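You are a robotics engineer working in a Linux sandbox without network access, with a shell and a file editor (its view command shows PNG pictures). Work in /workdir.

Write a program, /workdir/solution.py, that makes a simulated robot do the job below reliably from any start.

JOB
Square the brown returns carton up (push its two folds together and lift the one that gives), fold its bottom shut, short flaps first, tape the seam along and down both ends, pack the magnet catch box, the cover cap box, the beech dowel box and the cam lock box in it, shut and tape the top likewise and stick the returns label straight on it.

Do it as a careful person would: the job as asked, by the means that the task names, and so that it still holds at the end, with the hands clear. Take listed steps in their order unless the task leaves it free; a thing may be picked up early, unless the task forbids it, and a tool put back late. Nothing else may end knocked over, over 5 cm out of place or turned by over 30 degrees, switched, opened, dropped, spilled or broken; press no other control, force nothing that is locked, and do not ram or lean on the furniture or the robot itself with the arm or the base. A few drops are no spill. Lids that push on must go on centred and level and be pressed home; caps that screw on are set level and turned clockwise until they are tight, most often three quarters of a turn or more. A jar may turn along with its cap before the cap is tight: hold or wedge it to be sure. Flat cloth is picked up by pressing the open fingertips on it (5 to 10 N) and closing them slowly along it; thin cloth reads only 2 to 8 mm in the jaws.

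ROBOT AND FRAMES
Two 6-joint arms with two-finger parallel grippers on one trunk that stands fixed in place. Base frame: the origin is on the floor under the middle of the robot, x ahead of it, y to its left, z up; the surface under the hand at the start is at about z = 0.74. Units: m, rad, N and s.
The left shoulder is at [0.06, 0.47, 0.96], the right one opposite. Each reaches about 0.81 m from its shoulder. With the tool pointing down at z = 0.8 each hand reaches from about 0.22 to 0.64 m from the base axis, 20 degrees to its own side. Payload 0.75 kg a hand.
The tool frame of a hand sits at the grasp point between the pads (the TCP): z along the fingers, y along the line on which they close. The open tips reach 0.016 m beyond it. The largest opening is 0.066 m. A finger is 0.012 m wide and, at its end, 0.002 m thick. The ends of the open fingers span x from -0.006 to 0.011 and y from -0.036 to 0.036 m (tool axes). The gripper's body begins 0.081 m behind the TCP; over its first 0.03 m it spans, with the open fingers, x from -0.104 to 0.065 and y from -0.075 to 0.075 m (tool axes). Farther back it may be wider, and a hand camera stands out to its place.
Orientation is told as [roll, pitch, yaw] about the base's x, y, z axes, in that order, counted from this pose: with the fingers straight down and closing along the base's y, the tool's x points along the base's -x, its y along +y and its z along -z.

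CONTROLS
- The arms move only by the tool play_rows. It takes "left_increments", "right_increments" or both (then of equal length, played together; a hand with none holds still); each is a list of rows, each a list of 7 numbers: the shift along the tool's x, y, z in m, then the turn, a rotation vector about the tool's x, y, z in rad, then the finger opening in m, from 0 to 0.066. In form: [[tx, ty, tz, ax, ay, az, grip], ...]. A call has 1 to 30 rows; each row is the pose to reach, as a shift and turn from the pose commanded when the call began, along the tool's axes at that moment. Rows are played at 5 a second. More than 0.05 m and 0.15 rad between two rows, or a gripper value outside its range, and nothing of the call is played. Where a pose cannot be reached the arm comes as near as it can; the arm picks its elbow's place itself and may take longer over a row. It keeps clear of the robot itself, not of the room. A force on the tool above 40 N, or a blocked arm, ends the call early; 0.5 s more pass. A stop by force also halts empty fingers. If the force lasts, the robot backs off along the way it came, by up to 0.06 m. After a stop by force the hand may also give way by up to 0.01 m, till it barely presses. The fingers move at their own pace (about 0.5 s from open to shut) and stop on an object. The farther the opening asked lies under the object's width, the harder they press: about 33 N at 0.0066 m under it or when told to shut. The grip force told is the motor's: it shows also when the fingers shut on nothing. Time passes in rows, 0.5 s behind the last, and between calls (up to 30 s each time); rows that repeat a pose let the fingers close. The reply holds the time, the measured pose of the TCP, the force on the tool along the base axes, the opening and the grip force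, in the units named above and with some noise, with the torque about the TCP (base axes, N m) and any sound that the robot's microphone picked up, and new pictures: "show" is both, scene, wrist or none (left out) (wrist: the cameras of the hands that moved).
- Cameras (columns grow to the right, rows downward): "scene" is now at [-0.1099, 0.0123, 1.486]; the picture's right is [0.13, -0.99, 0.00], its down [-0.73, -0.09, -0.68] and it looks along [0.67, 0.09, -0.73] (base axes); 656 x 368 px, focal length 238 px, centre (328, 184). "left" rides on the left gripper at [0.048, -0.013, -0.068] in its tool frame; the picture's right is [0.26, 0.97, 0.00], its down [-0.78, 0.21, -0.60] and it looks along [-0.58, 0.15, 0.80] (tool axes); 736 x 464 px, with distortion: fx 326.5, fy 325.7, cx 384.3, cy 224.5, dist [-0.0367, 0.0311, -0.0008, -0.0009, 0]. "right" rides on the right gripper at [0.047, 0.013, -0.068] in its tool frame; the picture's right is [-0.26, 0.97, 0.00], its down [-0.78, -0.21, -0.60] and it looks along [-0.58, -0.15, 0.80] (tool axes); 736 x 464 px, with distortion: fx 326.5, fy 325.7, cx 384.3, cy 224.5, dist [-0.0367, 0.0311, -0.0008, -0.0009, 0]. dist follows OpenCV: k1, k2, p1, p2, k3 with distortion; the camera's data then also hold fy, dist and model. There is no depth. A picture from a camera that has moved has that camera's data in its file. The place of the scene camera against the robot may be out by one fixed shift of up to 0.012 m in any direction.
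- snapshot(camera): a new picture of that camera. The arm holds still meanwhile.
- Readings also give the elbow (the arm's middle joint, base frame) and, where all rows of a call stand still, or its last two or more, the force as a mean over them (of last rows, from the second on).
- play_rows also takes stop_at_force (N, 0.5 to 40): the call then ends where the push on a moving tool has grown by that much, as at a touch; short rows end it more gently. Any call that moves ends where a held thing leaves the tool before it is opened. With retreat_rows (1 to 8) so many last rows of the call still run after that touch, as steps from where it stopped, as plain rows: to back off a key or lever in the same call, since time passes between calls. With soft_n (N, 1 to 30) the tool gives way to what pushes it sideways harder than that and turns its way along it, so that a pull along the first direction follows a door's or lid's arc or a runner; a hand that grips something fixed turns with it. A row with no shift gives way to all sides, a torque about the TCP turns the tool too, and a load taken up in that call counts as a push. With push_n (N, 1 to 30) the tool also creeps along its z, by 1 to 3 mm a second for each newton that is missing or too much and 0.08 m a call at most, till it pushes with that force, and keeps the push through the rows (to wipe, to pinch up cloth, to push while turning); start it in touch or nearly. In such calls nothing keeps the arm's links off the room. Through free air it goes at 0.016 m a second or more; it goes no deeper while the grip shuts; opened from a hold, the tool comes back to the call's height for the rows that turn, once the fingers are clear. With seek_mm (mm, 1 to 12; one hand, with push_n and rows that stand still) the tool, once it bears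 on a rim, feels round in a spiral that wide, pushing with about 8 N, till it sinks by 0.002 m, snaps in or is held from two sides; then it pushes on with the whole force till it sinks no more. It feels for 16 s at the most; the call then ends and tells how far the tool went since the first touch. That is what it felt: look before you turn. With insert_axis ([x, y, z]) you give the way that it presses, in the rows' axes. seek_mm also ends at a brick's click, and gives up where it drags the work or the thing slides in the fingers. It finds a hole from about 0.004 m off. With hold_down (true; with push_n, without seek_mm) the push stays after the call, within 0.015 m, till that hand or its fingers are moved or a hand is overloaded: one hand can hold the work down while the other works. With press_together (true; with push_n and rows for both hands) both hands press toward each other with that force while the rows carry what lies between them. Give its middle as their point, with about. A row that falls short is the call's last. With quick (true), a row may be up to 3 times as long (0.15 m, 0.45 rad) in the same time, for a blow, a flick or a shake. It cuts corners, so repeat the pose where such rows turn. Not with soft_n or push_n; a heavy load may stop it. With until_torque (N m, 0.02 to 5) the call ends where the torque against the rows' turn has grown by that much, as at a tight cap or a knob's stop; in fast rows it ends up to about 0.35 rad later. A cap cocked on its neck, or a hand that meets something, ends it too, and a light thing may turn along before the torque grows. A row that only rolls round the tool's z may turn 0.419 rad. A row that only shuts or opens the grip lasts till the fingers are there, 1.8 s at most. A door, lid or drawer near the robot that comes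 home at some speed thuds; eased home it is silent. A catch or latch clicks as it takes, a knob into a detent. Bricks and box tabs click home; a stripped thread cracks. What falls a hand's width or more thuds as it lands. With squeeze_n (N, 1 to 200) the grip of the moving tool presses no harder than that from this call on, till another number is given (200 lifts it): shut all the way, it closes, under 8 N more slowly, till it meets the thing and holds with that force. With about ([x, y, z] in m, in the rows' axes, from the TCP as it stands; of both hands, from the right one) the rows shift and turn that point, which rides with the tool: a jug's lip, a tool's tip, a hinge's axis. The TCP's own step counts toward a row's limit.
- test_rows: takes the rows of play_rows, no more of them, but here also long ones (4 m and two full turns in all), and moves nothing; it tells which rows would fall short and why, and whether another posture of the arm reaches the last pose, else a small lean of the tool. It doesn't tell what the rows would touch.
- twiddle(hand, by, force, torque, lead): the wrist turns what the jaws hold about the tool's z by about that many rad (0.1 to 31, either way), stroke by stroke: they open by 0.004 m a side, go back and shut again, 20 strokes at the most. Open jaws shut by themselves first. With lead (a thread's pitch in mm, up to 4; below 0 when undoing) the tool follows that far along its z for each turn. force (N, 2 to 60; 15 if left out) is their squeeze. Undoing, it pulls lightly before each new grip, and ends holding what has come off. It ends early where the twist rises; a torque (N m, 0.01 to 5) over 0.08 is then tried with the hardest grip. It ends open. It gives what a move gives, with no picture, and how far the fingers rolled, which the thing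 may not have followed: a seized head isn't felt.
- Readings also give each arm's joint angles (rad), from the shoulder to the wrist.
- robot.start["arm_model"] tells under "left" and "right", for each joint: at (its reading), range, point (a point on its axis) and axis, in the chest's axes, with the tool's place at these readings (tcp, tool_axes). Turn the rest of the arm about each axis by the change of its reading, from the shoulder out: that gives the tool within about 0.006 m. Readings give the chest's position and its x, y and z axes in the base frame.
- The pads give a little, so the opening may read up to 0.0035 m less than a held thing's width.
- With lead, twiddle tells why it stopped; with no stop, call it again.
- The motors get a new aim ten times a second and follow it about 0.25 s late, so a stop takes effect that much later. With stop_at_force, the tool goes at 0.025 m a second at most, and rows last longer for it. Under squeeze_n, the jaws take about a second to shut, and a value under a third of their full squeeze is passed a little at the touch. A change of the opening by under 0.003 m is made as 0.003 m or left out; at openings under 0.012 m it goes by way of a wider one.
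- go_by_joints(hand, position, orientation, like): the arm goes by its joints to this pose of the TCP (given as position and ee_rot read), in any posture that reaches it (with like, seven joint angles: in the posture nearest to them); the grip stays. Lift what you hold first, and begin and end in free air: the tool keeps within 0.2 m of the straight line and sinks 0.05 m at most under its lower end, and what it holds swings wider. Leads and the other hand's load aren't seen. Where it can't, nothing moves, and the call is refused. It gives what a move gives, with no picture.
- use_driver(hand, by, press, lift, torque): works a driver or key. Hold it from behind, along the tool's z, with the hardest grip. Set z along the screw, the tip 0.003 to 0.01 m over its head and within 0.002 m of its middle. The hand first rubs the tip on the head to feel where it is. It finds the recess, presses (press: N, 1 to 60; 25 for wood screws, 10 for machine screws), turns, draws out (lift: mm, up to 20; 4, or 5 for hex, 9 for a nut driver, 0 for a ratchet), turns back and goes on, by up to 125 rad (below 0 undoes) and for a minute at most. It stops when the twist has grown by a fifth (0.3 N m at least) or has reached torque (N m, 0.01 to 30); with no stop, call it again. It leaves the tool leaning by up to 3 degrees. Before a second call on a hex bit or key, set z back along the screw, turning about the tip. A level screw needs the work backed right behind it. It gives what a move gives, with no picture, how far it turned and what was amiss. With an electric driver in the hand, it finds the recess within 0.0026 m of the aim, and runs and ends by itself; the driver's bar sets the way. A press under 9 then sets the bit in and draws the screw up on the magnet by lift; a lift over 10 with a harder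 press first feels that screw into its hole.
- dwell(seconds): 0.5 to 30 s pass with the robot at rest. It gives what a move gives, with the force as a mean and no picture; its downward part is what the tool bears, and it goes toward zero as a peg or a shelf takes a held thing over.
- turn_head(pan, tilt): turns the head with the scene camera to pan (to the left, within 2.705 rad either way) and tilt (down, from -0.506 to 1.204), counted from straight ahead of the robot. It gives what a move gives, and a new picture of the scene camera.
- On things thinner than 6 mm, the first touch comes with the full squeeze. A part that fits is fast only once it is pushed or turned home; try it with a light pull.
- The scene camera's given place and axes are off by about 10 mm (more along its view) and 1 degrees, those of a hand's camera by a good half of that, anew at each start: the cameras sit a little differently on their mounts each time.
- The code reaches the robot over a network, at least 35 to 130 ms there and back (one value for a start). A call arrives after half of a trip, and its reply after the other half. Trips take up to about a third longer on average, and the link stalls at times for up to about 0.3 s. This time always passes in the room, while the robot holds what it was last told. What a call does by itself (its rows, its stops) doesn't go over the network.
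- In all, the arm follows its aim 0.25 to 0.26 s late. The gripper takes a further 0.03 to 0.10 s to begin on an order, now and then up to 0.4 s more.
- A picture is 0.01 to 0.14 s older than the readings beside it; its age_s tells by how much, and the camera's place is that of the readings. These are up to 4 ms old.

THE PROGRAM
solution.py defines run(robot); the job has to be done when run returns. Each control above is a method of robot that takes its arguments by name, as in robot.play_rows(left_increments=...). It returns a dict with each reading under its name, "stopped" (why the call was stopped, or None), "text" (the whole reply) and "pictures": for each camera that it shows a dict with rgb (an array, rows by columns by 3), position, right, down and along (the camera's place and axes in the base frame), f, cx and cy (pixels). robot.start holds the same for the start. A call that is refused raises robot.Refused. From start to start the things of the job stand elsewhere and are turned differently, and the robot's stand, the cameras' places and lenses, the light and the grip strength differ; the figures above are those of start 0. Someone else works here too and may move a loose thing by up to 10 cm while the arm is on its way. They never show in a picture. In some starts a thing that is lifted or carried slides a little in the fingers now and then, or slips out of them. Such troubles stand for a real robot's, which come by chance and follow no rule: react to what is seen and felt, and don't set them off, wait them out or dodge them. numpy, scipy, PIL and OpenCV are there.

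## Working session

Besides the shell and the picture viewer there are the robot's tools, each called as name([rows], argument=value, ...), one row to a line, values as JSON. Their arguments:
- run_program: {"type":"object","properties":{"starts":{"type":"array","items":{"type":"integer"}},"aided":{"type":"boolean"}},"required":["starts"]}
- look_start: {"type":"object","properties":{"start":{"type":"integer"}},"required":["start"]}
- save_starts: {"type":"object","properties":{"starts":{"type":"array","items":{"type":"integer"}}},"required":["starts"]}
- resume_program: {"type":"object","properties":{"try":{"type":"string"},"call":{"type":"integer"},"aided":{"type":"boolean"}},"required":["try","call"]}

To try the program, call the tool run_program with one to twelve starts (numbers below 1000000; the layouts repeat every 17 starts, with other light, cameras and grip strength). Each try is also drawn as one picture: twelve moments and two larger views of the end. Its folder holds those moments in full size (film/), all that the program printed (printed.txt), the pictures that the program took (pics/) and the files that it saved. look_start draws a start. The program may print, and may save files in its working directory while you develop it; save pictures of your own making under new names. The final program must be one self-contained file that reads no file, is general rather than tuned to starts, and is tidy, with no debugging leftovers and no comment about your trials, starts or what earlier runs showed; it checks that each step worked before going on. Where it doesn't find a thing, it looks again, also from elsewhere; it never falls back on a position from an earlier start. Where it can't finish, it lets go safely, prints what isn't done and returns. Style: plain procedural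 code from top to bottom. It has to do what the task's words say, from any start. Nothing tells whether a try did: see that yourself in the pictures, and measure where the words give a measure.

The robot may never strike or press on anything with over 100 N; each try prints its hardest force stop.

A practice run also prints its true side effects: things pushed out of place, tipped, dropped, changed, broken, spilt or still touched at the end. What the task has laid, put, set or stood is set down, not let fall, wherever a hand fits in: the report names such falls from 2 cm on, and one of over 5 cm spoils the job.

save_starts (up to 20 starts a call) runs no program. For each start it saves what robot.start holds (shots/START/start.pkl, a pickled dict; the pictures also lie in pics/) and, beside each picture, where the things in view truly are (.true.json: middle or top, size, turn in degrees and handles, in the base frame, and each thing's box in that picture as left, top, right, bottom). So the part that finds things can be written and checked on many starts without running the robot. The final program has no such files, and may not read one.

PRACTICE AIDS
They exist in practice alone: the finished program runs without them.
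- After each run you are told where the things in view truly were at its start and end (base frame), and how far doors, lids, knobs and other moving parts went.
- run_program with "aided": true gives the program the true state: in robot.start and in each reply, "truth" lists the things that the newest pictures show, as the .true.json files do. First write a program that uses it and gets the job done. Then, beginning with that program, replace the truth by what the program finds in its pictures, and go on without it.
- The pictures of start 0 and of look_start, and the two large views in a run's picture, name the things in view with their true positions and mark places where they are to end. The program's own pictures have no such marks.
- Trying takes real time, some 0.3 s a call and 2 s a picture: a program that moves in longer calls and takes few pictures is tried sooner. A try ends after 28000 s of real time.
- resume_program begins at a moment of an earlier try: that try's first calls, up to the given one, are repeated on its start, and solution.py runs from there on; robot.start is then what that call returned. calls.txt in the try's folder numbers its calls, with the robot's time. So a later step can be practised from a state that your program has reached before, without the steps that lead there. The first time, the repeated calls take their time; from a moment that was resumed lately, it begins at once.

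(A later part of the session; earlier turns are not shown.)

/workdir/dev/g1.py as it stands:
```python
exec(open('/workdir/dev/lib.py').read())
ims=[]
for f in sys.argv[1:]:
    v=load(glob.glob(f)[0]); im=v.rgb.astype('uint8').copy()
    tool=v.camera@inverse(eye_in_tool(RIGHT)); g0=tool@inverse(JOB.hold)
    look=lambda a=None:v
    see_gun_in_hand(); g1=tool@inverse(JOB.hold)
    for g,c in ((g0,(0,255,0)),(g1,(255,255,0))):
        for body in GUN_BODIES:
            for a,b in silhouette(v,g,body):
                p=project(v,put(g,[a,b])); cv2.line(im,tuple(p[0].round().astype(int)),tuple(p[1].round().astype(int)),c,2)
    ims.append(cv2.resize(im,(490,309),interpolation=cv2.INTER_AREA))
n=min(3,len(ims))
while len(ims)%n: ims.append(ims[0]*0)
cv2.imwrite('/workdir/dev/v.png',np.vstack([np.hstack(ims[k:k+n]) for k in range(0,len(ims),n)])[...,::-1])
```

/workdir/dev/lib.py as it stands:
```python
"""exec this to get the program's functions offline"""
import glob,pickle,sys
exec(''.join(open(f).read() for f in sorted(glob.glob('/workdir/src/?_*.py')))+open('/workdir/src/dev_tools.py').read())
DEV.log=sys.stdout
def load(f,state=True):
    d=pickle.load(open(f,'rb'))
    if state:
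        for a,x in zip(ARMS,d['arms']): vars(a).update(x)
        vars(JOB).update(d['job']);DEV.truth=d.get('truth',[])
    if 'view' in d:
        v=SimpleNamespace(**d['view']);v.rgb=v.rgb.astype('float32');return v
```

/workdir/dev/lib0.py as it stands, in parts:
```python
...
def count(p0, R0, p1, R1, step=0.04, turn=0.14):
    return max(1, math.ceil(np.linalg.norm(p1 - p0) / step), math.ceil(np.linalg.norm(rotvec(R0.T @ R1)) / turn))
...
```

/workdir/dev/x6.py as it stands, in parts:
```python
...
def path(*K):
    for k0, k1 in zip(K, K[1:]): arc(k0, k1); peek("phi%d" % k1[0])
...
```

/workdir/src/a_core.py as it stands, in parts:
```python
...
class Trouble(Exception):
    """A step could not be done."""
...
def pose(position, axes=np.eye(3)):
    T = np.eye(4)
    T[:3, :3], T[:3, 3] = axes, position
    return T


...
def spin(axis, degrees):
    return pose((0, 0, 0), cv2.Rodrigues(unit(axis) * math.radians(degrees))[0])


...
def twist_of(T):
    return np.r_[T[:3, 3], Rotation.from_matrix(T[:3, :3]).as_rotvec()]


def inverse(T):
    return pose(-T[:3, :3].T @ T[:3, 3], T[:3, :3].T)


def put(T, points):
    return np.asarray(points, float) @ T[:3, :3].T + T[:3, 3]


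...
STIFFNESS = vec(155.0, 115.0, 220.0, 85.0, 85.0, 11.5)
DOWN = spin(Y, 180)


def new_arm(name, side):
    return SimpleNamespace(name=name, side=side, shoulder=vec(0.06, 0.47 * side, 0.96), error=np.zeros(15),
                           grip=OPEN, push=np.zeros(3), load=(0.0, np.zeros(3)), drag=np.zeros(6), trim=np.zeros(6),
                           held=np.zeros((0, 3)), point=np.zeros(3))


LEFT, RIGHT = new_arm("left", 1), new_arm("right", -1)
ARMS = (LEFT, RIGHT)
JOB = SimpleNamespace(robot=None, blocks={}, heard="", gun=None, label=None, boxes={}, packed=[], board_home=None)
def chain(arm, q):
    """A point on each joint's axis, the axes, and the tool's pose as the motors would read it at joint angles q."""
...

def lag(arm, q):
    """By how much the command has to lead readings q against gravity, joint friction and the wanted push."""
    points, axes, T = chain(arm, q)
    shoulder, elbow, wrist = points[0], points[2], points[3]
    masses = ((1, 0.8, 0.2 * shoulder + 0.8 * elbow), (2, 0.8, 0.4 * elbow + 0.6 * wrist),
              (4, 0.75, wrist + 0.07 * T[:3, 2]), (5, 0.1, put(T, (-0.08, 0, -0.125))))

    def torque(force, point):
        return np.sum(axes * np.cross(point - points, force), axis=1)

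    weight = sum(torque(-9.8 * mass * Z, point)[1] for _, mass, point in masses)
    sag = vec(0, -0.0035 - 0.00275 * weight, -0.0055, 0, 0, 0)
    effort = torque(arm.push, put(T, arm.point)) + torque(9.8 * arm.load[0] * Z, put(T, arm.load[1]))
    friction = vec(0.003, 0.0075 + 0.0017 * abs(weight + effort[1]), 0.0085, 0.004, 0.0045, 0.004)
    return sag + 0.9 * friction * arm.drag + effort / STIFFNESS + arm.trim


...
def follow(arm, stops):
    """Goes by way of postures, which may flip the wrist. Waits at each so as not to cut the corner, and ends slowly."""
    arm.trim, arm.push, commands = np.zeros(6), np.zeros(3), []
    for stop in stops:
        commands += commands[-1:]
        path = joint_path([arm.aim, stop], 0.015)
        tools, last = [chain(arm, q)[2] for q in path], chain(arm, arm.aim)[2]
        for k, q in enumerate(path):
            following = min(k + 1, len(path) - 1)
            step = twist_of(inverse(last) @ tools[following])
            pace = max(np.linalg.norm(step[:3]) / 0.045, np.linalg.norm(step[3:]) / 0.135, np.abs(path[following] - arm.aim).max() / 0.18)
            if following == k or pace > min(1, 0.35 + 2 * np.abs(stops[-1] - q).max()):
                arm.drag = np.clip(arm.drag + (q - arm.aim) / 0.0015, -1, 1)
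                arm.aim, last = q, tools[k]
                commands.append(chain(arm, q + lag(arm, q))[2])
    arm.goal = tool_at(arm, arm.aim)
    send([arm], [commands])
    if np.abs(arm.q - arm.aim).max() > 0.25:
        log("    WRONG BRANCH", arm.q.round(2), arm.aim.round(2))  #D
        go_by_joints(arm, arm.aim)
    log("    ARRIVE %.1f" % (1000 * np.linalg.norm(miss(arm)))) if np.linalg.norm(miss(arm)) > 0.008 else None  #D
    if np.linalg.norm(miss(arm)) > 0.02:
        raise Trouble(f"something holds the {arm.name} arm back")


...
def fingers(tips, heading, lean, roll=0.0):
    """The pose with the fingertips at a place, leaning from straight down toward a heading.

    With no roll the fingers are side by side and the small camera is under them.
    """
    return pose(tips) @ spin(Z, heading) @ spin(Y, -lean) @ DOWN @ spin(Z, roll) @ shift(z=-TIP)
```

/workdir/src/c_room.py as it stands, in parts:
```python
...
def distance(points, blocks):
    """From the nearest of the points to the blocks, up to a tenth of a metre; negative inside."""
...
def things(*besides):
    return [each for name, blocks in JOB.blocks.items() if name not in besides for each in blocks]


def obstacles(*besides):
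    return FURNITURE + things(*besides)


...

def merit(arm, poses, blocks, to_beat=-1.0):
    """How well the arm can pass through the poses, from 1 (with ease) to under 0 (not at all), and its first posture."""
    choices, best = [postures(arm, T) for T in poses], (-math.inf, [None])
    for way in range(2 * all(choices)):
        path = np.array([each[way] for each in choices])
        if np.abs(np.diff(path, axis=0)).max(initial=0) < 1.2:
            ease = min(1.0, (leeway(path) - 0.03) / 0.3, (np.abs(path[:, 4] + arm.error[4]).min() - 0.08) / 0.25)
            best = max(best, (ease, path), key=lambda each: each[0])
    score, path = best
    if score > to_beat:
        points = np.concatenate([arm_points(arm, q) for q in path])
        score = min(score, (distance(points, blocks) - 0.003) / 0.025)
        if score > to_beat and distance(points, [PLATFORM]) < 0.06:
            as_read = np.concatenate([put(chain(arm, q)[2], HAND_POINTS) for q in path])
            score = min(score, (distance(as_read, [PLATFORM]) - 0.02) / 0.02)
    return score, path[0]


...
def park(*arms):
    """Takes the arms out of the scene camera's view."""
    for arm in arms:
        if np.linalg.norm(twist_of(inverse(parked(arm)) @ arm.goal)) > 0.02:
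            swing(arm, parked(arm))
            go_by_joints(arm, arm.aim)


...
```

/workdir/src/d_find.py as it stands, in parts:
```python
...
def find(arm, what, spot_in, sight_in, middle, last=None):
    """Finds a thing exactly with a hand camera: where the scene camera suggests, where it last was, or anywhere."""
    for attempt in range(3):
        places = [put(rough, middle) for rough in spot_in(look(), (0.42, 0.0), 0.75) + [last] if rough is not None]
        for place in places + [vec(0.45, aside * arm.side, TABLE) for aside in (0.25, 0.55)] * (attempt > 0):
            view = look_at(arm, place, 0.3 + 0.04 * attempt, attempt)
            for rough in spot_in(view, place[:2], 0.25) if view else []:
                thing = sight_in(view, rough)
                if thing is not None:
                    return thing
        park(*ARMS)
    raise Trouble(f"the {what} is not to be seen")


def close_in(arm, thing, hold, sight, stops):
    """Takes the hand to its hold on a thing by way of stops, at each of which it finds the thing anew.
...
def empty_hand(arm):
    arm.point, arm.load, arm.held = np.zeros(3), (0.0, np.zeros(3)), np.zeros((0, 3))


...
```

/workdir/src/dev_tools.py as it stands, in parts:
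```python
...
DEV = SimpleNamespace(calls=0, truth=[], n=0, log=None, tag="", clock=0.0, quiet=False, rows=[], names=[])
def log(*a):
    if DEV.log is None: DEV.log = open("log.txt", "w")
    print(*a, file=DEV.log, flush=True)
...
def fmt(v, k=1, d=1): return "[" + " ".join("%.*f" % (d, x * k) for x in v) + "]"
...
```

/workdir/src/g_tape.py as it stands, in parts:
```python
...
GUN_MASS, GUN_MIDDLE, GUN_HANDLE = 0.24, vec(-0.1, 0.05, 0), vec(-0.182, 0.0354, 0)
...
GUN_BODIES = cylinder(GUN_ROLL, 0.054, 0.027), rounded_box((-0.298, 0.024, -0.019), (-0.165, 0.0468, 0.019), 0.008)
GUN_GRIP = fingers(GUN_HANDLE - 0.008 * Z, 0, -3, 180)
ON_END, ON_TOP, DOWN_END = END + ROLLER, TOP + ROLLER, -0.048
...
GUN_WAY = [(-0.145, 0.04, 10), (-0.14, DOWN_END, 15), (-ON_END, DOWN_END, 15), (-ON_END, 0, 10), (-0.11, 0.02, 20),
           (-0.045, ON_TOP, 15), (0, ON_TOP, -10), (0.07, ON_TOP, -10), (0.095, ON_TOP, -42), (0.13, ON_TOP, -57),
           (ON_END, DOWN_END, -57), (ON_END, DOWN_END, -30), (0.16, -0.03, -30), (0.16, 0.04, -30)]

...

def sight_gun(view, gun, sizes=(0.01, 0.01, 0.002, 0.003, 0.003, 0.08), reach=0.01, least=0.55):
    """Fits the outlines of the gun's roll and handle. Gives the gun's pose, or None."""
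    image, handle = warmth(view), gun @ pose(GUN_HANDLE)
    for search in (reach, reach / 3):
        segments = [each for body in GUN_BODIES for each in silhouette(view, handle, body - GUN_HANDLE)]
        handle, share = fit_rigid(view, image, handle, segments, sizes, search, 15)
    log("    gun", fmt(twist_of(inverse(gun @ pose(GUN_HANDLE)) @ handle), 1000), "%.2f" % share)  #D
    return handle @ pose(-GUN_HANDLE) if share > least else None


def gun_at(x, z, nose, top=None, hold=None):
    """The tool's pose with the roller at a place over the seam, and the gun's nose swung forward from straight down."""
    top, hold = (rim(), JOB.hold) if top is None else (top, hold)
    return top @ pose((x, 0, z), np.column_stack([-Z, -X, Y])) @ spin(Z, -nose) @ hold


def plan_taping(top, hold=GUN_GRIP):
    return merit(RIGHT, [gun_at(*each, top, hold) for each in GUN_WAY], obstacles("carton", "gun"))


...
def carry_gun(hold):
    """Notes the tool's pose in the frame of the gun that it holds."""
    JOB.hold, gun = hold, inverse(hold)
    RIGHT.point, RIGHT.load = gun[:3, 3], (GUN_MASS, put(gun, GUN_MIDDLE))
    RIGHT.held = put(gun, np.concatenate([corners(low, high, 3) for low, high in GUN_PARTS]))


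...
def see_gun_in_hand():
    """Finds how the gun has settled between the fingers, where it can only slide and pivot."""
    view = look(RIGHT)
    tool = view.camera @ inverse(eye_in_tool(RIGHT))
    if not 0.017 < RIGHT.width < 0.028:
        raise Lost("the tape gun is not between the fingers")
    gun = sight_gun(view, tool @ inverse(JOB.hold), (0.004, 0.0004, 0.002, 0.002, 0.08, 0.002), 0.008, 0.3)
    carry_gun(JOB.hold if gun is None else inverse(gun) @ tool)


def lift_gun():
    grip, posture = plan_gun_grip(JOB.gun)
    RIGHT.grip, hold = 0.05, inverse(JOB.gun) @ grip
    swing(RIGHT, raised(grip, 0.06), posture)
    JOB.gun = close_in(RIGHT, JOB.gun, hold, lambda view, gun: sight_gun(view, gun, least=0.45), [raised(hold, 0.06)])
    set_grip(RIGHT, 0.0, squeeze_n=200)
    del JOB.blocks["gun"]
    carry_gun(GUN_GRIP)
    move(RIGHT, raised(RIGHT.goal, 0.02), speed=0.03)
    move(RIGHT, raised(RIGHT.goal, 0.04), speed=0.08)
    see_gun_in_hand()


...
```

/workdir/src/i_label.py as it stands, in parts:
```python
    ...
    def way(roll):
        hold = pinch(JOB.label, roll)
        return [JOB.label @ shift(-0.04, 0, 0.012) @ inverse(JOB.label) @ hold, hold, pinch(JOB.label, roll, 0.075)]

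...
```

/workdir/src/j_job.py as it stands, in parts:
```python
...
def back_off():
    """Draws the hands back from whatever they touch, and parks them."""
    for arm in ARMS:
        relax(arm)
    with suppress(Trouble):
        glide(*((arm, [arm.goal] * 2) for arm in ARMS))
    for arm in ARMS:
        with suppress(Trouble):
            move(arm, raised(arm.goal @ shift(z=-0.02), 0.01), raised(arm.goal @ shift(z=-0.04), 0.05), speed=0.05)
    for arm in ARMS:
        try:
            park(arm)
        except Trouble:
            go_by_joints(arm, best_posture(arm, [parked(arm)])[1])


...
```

```bash
cd /workdir && python3 - <<'E'
def sub(f,a,b):
    s=open(f).read(); assert s.count(a)==1,(f,a,s.count(a)); open(f,'w').write(s.replace(a,b))
# shoulder load
sub('src/a_core.py','''def lag(arm, q):
    """By how much the command has to lead readings q against gravity, joint friction and the wanted push."""
    points, axes, T = chain(arm, q)
    shoulder, elbow, wrist = points[0], points[2], points[3]
    masses = ((1, 0.8, 0.2 * shoulder + 0.8 * elbow), (2, 0.8, 0.4 * elbow + 0.6 * wrist),
              (4, 0.75, wrist + 0.07 * T[:3, 2]), (5, 0.1, put(T, (-0.08, 0, -0.125))))

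    def torque(force, point):
        return np.sum(axes * np.cross(point - points, force), axis=1)

    weight = sum(torque(-9.8 * mass * Z, point)[1] for _, mass, point in masses)
''','''def burden(arm, q, load=NO_LOAD):
    """The torque on the shoulder from the weight of the arm and of a load, which is a mass and its place in the hand."""
    (shoulder, _, elbow, wrist, *_), axes, T = chain(arm, q)
    masses = ((0.8, 0.2 * shoulder + 0.8 * elbow), (0.8, 0.4 * elbow + 0.6 * wrist), (0.75, wrist + 0.07 * T[:3, 2]),
              (0.1, put(T, (-0.08, 0, -0.125))), (load[0], put(T, load[1])))
    return 9.8 * np.cross(axes[1], Z) @ sum(mass * (point - shoulder) for mass, point in masses)


def lag(arm, q):
    """By how much the command has to lead readings q against gravity, joint friction and the wanted push."""
    (points, axes, T), weight = chain(arm, q), burden(arm, q)

    def torque(force, point):
        return np.sum(axes * np.cross(point - points, force), axis=1)

''')
sub('src/a_core.py','DOWN = spin(Y, 180)\n','DOWN = spin(Y, 180)\nNO_LOAD = (0.0, np.zeros(3))\n\n# Under a greater torque than this the shoulder does not rise from rest.\nMOST_BURDEN = 10.9\n')
sub('src/a_core.py','load=(0.0, np.zeros(3)), drag','load=NO_LOAD, drag')
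sub('src/d_find.py','np.zeros(3), (0.0, np.zeros(3)), np.zeros((0, 3))','np.zeros(3), NO_LOAD, np.zeros((0, 3))')
sub('src/a_core.py','pace > min(1, 0.35 + 2 * np.abs(stops[-1] - q).max())','pace > min(1 - 2 * arm.load[0], 0.35 + 2 * np.abs(stops[-1] - q).max())')
sub('src/c_room.py','def merit(arm, poses, blocks, to_beat=-1.0):','def merit(arm, poses, blocks, to_beat=-1.0, load=NO_LOAD):')
sub('src/c_room.py','''    score, path = best
    if score > to_beat:
''','''    score, path = best
    if score > to_beat:
        score = min(score, (MOST_BURDEN - max(burden(arm, q, load) for q in path[np.argsort(path[:, 1])[-3:]])) / 0.8)
    if score > to_beat:
''')
sub('src/d_find.py','''        park(*ARMS)
    raise Trouble(f"the {what} is not''','''        park(arm)
    raise Trouble(f"the {what} is not''')
g='src/g_tape.py'
sub(g,'(ON_END, DOWN_END, -30), (0.16, -0.03, -30), (0.16, 0.04, -30)]','(ON_END, DOWN_END, -30), (0.143, -0.035, -28), (0.143, 0.04, -15)]')
sub(g,'''    return merit(RIGHT, [gun_at(*each, top, hold) for each in GUN_WAY], obstacles("carton", "gun"))
''','''    way, gun = [gun_at(*each, top, hold) for each in GUN_WAY], inverse(hold)
    score, posture = merit(RIGHT, way, obstacles("carton", "gun"), load=(GUN_MASS, put(gun, GUN_MIDDLE)))
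    room = distance(np.concatenate([put(T @ gun, GUN_BODIES[0]) for T in way[:3]]), things("carton", "gun"))
    return min(score, room / 0.01), posture
''')
sub(g,'''def sight_gun(view, gun, sizes=(0.01, 0.01, 0.002, 0.003, 0.003, 0.08), reach=0.01, least=0.55):
    """Fits the outlines of the gun's roll and handle. Gives the gun's pose, or None."""
''','''def fit_gun(view, gun, sizes, reach):
    """Fits the outlines of the gun's roll and handle. Gives the share that fits, and the gun's pose."""
''')
sub(g,'''    return handle @ pose(-GUN_HANDLE) if share > least else None
''','''    return share, handle @ pose(-GUN_HANDLE)


def sight_gun(view, gun, least=0.55):
    """The pose of the gun as it lies on the table, or None."""
    share, gun = fit_gun(view, gun, (0.01, 0.01, 0.002, 0.003, 0.003, 0.08), 0.01)
    return gun if share > least else None
''')
sub(g,'''    """Finds how the gun has settled between the fingers, where it can only slide and pivot."""''',
'''    """Finds how the gun has settled between the fingers. It may slide, pivot, or pry them apart, but hardly twists."""''')
sub(g,'''    gun = sight_gun(view, tool @ inverse(JOB.hold), (0.004, 0.0004, 0.002, 0.002, 0.08, 0.002), 0.008, 0.3)
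    carry_gun(JOB.hold if gun is None else inverse(gun) @ tool)
''','''    found, handle = [], tool @ inverse(JOB.hold) @ pose(GUN_HANDLE)
    for pivot, pry in [(0, 0)] + [(pivot, pry) for pivot in (0, 7, -7, 14, 21, 28) for pry in (0, 7, -7) if pivot or pry]:
        guess = handle @ spin(Y, pivot) @ spin(Z, pry) @ pose(-GUN_HANDLE)
        found.append(fit_gun(view, guess, (0.004, 0.0006, 0.002, 0.002, 0.06, 0.04), 0.007))
        if found[0][0] > 0.48:
            break
    share, gun = max(found, key=lambda each: each[0] + 0.04 * (each is found[0]))
    log("   in hand %.2f" % share, len(found), fmt(twist_of(inverse(tool @ inverse(GUN_GRIP) @ pose(GUN_HANDLE)) @ gun @ pose(GUN_HANDLE)), 1000, 0), "w%.1f" % (1000 * RIGHT.width))  #D
    if share > 0.3:
        carry_gun(inverse(gun) @ tool)
''')
sub(g,'close_in(RIGHT, JOB.gun, hold, lambda view, gun: sight_gun(view, gun, least=0.45),','close_in(RIGHT, JOB.gun, hold, lambda view, gun: sight_gun(view, gun, 0.45),')
E
python3 - <<'E'
exec(open('/workdir/dev/lib.py').read())
import io
for r in sorted(glob.glob('/workdir/runs/080_start*'))+sorted(glob.glob('/workdir/runs/076_start*')):
    lines=open(r+'/log.txt').read().split('\n')
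    for f in sorted(glob.glob(r+'/v*r_tape_seam*.pkl')):
        v=load(f)
        if not len(RIGHT.held): continue
        look=lambda a=None:v; DEV.log=io.StringIO(); t=time.time(); see_gun_in_hand()
        print(r[14:],f.split('/')[-1][:4],DEV.log.getvalue().split('\n')[-2][10:])
E
python3 dev/g1.py "$(ls runs/080_start13/v*r_tape_seam.pkl | tail -1)" "$(ls runs/080_start10/v*r_tape_seam.pkl | tail -1)" "$(ls runs/076_start14/v*r_tape_seam.pkl | tail -1)" >/dev/null
```

```text
080_start1 v066  0.69 1 [0 1 2 -3 15 7] w21.8
080_start1 v068  0.57 1 [1 1 2 -6 36 3] w21.8
080_start1 v127  0.69 1 [1 1 0 -4 20 5] w21.8
080_start1 v129  0.56 1 [1 1 1 -7 20 0] w21.8
080_start10 v064  0.71 1 [-2 0 2 -2 -8 -5] w21.7
080_start10 v066  0.50 18 [-3 0 1 -11 -0 -7] w21.7
080_start13 v060  0.65 1 [-1 2 1 -2 3 -0] w21.6
080_start13 v062  0.40 18 [-1 2 -0 -0 247 -8] w21.6
080_start14 v072  0.68 1 [4 -1 3 -3 21 -14] w21.7
080_start14 v074  0.53 1 [4 -1 3 -7 46 -19] w21.7
080_start14 v134  0.68 1 [2 -1 1 -2 16 -15] w21.7
080_start14 v136  0.50 1 [2 -1 1 -8 32 -19] w21.7
080_start3 v061  0.66 1 [3 -1 3 -2 26 -13] w21.6
080_start3 v063  0.52 1 [2 -1 2 -4 35 -15] w21.6
080_start3 v127  0.67 1 [3 -1 5 -2 19 -13] w21.6
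080_start3 v129  0.47 18 [3 -1 4 -3 28 -16] w21.6
080_start8 v069  0.53 1 [-6 0 -1 2 7 -0] w21.7
080_start8 v071  0.52 1 [-6 0 -1 1 12 -0] w21.7
076_start14 v068  0.68 1 [3 -0 3 -3 1 -14] w21.7
076_start14 v070  0.50 1 [2 -0 3 -19 14 -17] w21.7
076_start3 v054  0.65 1 [2 -1 4 -2 26 -14] w21.6
076_start3 v056  0.45 18 [2 -1 2 -39 65 -10] w21.6
076_start8 v071  0.54 1 [-4 0 -2 2 7 -2] w21.7
076_start8 v073  0.52 1 [-2 -1 -0 16 63 -5] w21.7
```

View /workdir/dev/v.png

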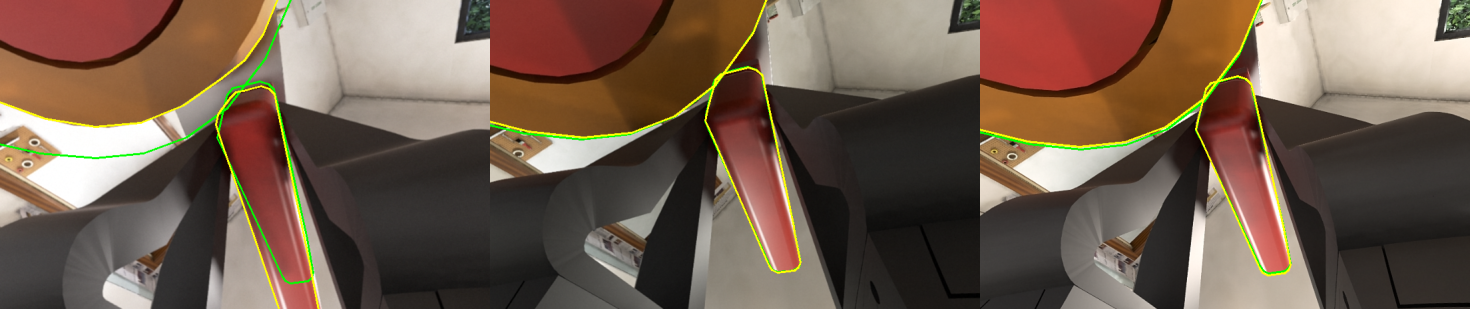

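```bash
cd /workdir && sed -i 's/(0.004, 0.0006, 0.002, 0.002, 0.06, 0.04), 0.007/(0.004, 0.0006, 0.002, 0.0004, 0.06, 0.04), 0.007/' src/g_tape.py; f() { grep -B$3 -A$4 -m1 "$2" runs/080_start$1/log.txt | sed 's/ q\[.*//; s/ x\[.*phi/ phi/; s/  */ /g' | cut -c1-130; echo; }; f 1 TROUBLE 9 0; f 10 TROUBLE 8 0; f 14 TROUBLE 14 0; f 8 TROUBLE 5 0
```

```text
 89 l p[0.444 0.102 0.752] e[-0.9 -1.1 2.6] r[0.0 -0.0 -0.3] f[-1 2 8] w39.8
 89 r p[0.473 -0.135 0.754] e[-2.2 -0.1 0.3] r[0.2 0.0 0.5] f[-2 -2 5] w40.0
 90 r p[0.473 -0.135 0.754] e[-2.2 -0.1 1.8] r[0.2 0.0 0.5] f[-2 -2 6] w40.0
 91 r p[0.473 -0.135 0.753] e[-2.5 -0.3 2.3] r[0.1 0.1 0.5] f[-8 -6 7] w40.0
 92 l p[0.443 0.103 0.752] e[-1.1 -0.5 0.3] r[-0.1 -0.1 -0.2] f[9 -9 3] w39.8
 92 r p[0.473 -0.135 0.753] e[-2.6 -0.4 -0.0] r[0.1 0.2 0.5] f[8 7 3] w40.0
 93 l p[0.446 0.092 0.752] e[9.5 26.1 0.1] r[1.9 0.8 0.9] f[6 -4 6] w40.2
 93 r p[0.446 -0.165 0.757] e[8.2 9.6 4.1] r[0.4 -0.6 1.6] f[-7 -5 2] w40.0
 !! stopped in row 9 (left hand): the force on the tool passed its limit at 40 N (the readings are from after the stop); the comma
 TROUBLE stopped in row 9 (left hand): the force on the tool passed its limit at 40 N (the readings are from after the stop); the 

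 88 l p[0.271 0.420 1.059] e[0.9 0.0 -1.1] r[-0.0 0.5 -0.1] f[5 -3 4] w40.0
 90 r p[0.270 -0.418 1.058] e[0.1 1.8 -1.6] r[0.1 0.2 -0.0] f[5 2 2] w40.0
 v033s_square_up t=170 phi=90.0 
flat score 0.73
 sight 185 0.1
 flat [0.457 0.025] -1.8 misfit 1.5 ERR 
 PLACE open the carton 0.47 (0.391 -0.015 89)
 places get at the carton's folds -1.29
 TROUBLE the arms find no way to get at the carton's folds

 179 r p[0.411 -0.193 0.852] e[1.9 -1.1 -0.2] r[-0.3 -0.4 -0.1] f[-5 -2 3] w66.1
 180 l p[0.404 0.024 0.853] e[0.4 -2.7 0.7] r[0.2 0.0 -0.0] f[-6 14 3] w66.1
 180 r p[0.411 -0.191 0.852] e[2.4 1.3 0.2] r[-0.3 -0.5 -0.2] f[-4 -10 4] w66.1
 181 l p[0.398 0.050 0.898] e[-0.3 -3.5 10.7] r[-0.8 -1.8 -0.2] f[-0 5 7] w65.5
 181 r p[0.435 -0.162 0.886] e[-1.2 0.3 0.0] r[-0.1 -1.2 0.4] f[-6 -10 3] w66.1
 182 l p[0.403 0.050 0.894] e[4.1 -4.0 18.6] r[-1.8 -2.8 0.0] f[-7 12 12] w65.3
 182 r p[0.438 -0.162 0.882] e[1.9 -0.1 7.5] r[0.4 -1.0 0.2] f[-6 -13 8] w65.8
 183 l p[0.402 0.052 0.880] e[3.2 -1.4 5.1] r[-0.7 -1.1 -0.1] f[-1 2 3] w66.1
 183 r p[0.436 -0.161 0.876] e[-0.2 1.5 1.4] r[-0.0 -0.7 0.6] f[-5 -2 3] w66.1
 184 l p[0.394 0.075 0.883] e[-0.2 -0.1 -1.6] r[0.2 0.0 -0.1] f[5 -3 -6] w66.1
 184 r p[0.440 -0.184 0.884] e[-0.8 0.3 -0.0] r[-0.2 -0.1 0.0] f[6 1 -5] w66.1
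 v059s_turn_upside_down t=332 K[0.440 -0.045 0.818] phi=82.9 
 carton r180 (0.394 -0.046 95.9) skew -2.0 flaps [0 1 -0 -1] share 0.36 ERR [-45.9 -1.7] -4.7 skew -7.1
 carton r90 (0.449 -0.041 100.1) skew -7.3 flaps [0 -1 1 -0] share 0.83 ERR [8.9 3.4] -0.5 skew -7.1
 TROUBLE the carton has not turned over

 342 l p[0.395 -0.041 0.819] e[0.8 0.4 1.8] r[0.0 -0.4 -0.3] f[-10 11 3] w65.8
 route 3 -0.008 [0.014 0.013]
 343 r p[0.364 -0.432 0.868] e[84.3 -147.3 49.8] r[-26.8 -13.0 -22.7] f[6 1 -0] w65.7
 344 r p[0.305 -0.369 0.858] e[26.8 -88.4 40.9] r[-15.2 -10.6 -9.3] f[5 3 1] w65.7
 !! None right hand out of reach, approached as far as the arm can: row 3 (row 3: the arm can't take that pose from this posture; 
 TROUBLE a pose is out of reach
```

```bash
cd /workdir && g() { sed 's/ x\[.*phi/ phi/; s/  */ /g' | cut -c1-${1:-130}; echo; }; for s in 1 10; do sed -n '/^== square_up/,$p' runs/080_start$s/log.txt | grep -E "flat \[|PLACE|places|TOUCH|LOW|SPAN|TROUBLE" | head -14 | g 90; done; sed -n '/^== turn_upside/,/TROUBLE/p' runs/080_start14/log.txt | grep -E "PLACE|places|carton r|^    17[6-8]" | g 140;  grep -m1 "out of reach" runs/080_start8/log.txt | cut -c1-330; grep -E "^    34[1-4] r" runs/080_start8/log.txt | sed 's/.* q/q/'; sed -n '/^== pack_boxes/,$p' runs/080_start8/log.txt | tail -22 | sed 's/ q\[.*//' | g 120
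```

```text
 flat [0.462 0.045] 7.4 misfit 1.4 ERR 
 PLACE get at the carton's folds 0.35 (0.447 0.005 0)
 places draw the flat carton clear 0.74
 flat [0.461 0.046] 7.6 misfit 1.2 ERR [2.2 -8.2]
 TROUBLE stopped in row 9 (left hand): the force on the tool passed its limit at 40 N (the
 flat [0.462 0.034] 4.7 misfit 1.6 ERR 
 PLACE get at the carton's folds 0.50 (0.477 0.074 -9)
 places draw the flat carton clear 0.74
 flat [0.461 0.035] 5.0 misfit 1.4 ERR [2.4 -7.9]
 flat [0.478 0.071] -8.3 misfit 2.3 ERR 
 PLACE open the carton 0.26 (0.413 -0.041 88)
 places get at the carton's folds 0.44
 flat [0.478 0.071] -8.3 misfit 2.9 ERR [3.3 -8.0]
 TOUCH [1.2 -1.2]

 flat [0.464 0.058] 12.8 misfit 0.6 ERR 
 PLACE get at the carton's folds 0.50 (0.449 0.018 -8)
 places draw the flat carton clear 0.89
 flat [0.463 0.058] 12.9 misfit 1.1 ERR [-0.5 3.3]
 flat [0.457 0.025] -1.8 misfit 1.5 ERR 
 PLACE open the carton 0.47 (0.391 -0.015 89)
 places get at the carton's folds -1.29
 TROUBLE the arms find no way to get at the carton's folds
 flat [0.457 0.025] -1.7 misfit 1.5 ERR 
 PLACE get at the carton's folds 0.50 (0.442 0.025 -9)
 places draw the flat carton clear 1.0
 flat [0.456 0.025] -1.6 misfit 1.8 ERR [-0.5 4.2]
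 flat [0.442 0.025] -7.2 misfit 2.1 ERR 
 PLACE open the carton 0.50 (0.387 -0.035 88)

 PLACE turn the carton 0.50 (0.385 -0.060 100)
 places turn the carton 0.89
 176 r p[0.412 -0.236 0.876] e[2.5 -21.2 23.8] r[0.2 -0.4 -0.0] f[-3 0 4] w66.1 q[0.1 0.7 2.1 -1.5 -1.5 -1.3]
 177 r p[0.411 -0.214 0.853] e[1.8 0.7 0.9] r[-0.1 -0.6 -0.0] f[-4 -2 4] w66.1 q[0.1 0.8 2.1 -1.4 -1.5 -1.4]
 carton r90 (0.411 -0.084 91.0) skew -1.5 flaps [0 -0 0 0] share 0.76 ERR [10.1 2.9] -0.2 skew -1.5
 carton r180 (0.394 -0.046 95.9) skew -2.0 flaps [0 1 -0 -1] share 0.36 ERR [-45.9 -1.7] -4.7 skew -7.1
 carton r90 (0.449 -0.041 100.1) skew -7.3 flaps [0 -1 1 -0] share 0.83 ERR [8.9 3.4] -0.5 skew -7.1

    !! None right hand out of reach, approached as far as the arm can: row 3 (row 3: the arm can't take that pose from this posture; short by 0.024 m and 0.087 rad)
q[0.3 -0.2 2.7 1.6 -0.2 -2.0]
q[0.4 -0.4 2.8 1.3 -0.0 -1.8]
 418 l p[0.392 0.146 0.778] e[2.5 -2.1 1.5] r[-0.5 -0.3 0.0] f[-2 4 2] w48.7
 419 l p[0.390 0.148 0.836] e[0.9 -0.2 -0.7] r[-0.1 -0.2 -0.3] f[-1 -0 -6] w48.4
 v102l_pack_boxes t=831 
 box [-0.3 1.8 -1.9 11.9 -12.6 142.8] 0.95
 v103s_pack_boxes t=831 K[0.343 -0.024 0.792] phi=88.2 bb=90 fb=90 ft=-34 lb=90 rb=90
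 carton r0 (0.350 -0.019 128.1) skew -1.7 flaps [-43 -39 -3 -3] share 0.84 ERR [7.0 5.4] 0.1 skew -1.8
 packing 0.59
 route 2 -0.0 [-0.023 0.009]
 422 l p[0.356 -0.001 0.960] e[0.1 1.1 3.1] r[-0.3 -0.0 0.0] f[-3 9 -3] w48.4
 423 l p[0.367 0.000 0.834] e[-1.6 -3.2 10.6] r[-0.9 -0.2 -0.2] f[-8 12 4] w48.4
 v104l_pack_boxes t=841 
 box [-0.1 0.2 0.0 4.7 0.5 1.3] 0.98
 425 l p[0.357 0.020 0.834] e[-0.9 -4.6 14.4] r[-1.5 -0.6 0.2] f[4 -13 6] w48.4
 426 l p[0.356 0.020 0.833] e[-2.0 -4.5 12.8] r[-1.4 -0.4 -0.4] f[-3 -7 23] w48.4
 427 l p[0.357 0.019 0.833] e[-0.8 -5.5 13.6] r[-1.1 -0.4 -0.4] f[-10 8 21] w48.4
 428 l p[0.356 0.021 0.832] e[-1.8 -2.8 12.5] r[-0.6 -0.3 -0.4] f[-4 -10 38] w48.4
 429 l p[0.362 0.025 0.832] e[-6.5 -8.0 12.5] r[-1.0 -0.5 -1.0] f[-3 -13 19] w48.4
 v105s_wall t=847 K[0.360 -0.050 0.793] phi=88.2 bb=90 bt=-38 fb=90 ft=-30 lb=90 lt=-17 rb=90
 431 l p[0.362 0.025 0.832] e[-6.3 -7.6 36.8] r[-1.4 -0.6 -1.1] f[-1 -1 5] w48.4
 !! stopped in row 3 (left hand): the force on the tool passed its limit at 49 N (the readings are from after the stop);
 TROUBLE stopped in row 3 (left hand): the force on the tool passed its limit at 49 N (the readings are from after the s
FAILED <run_path>.Trouble: stopped in row 3 (left hand): the force on the tool passed its limit at 49 N (the readings ar
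```

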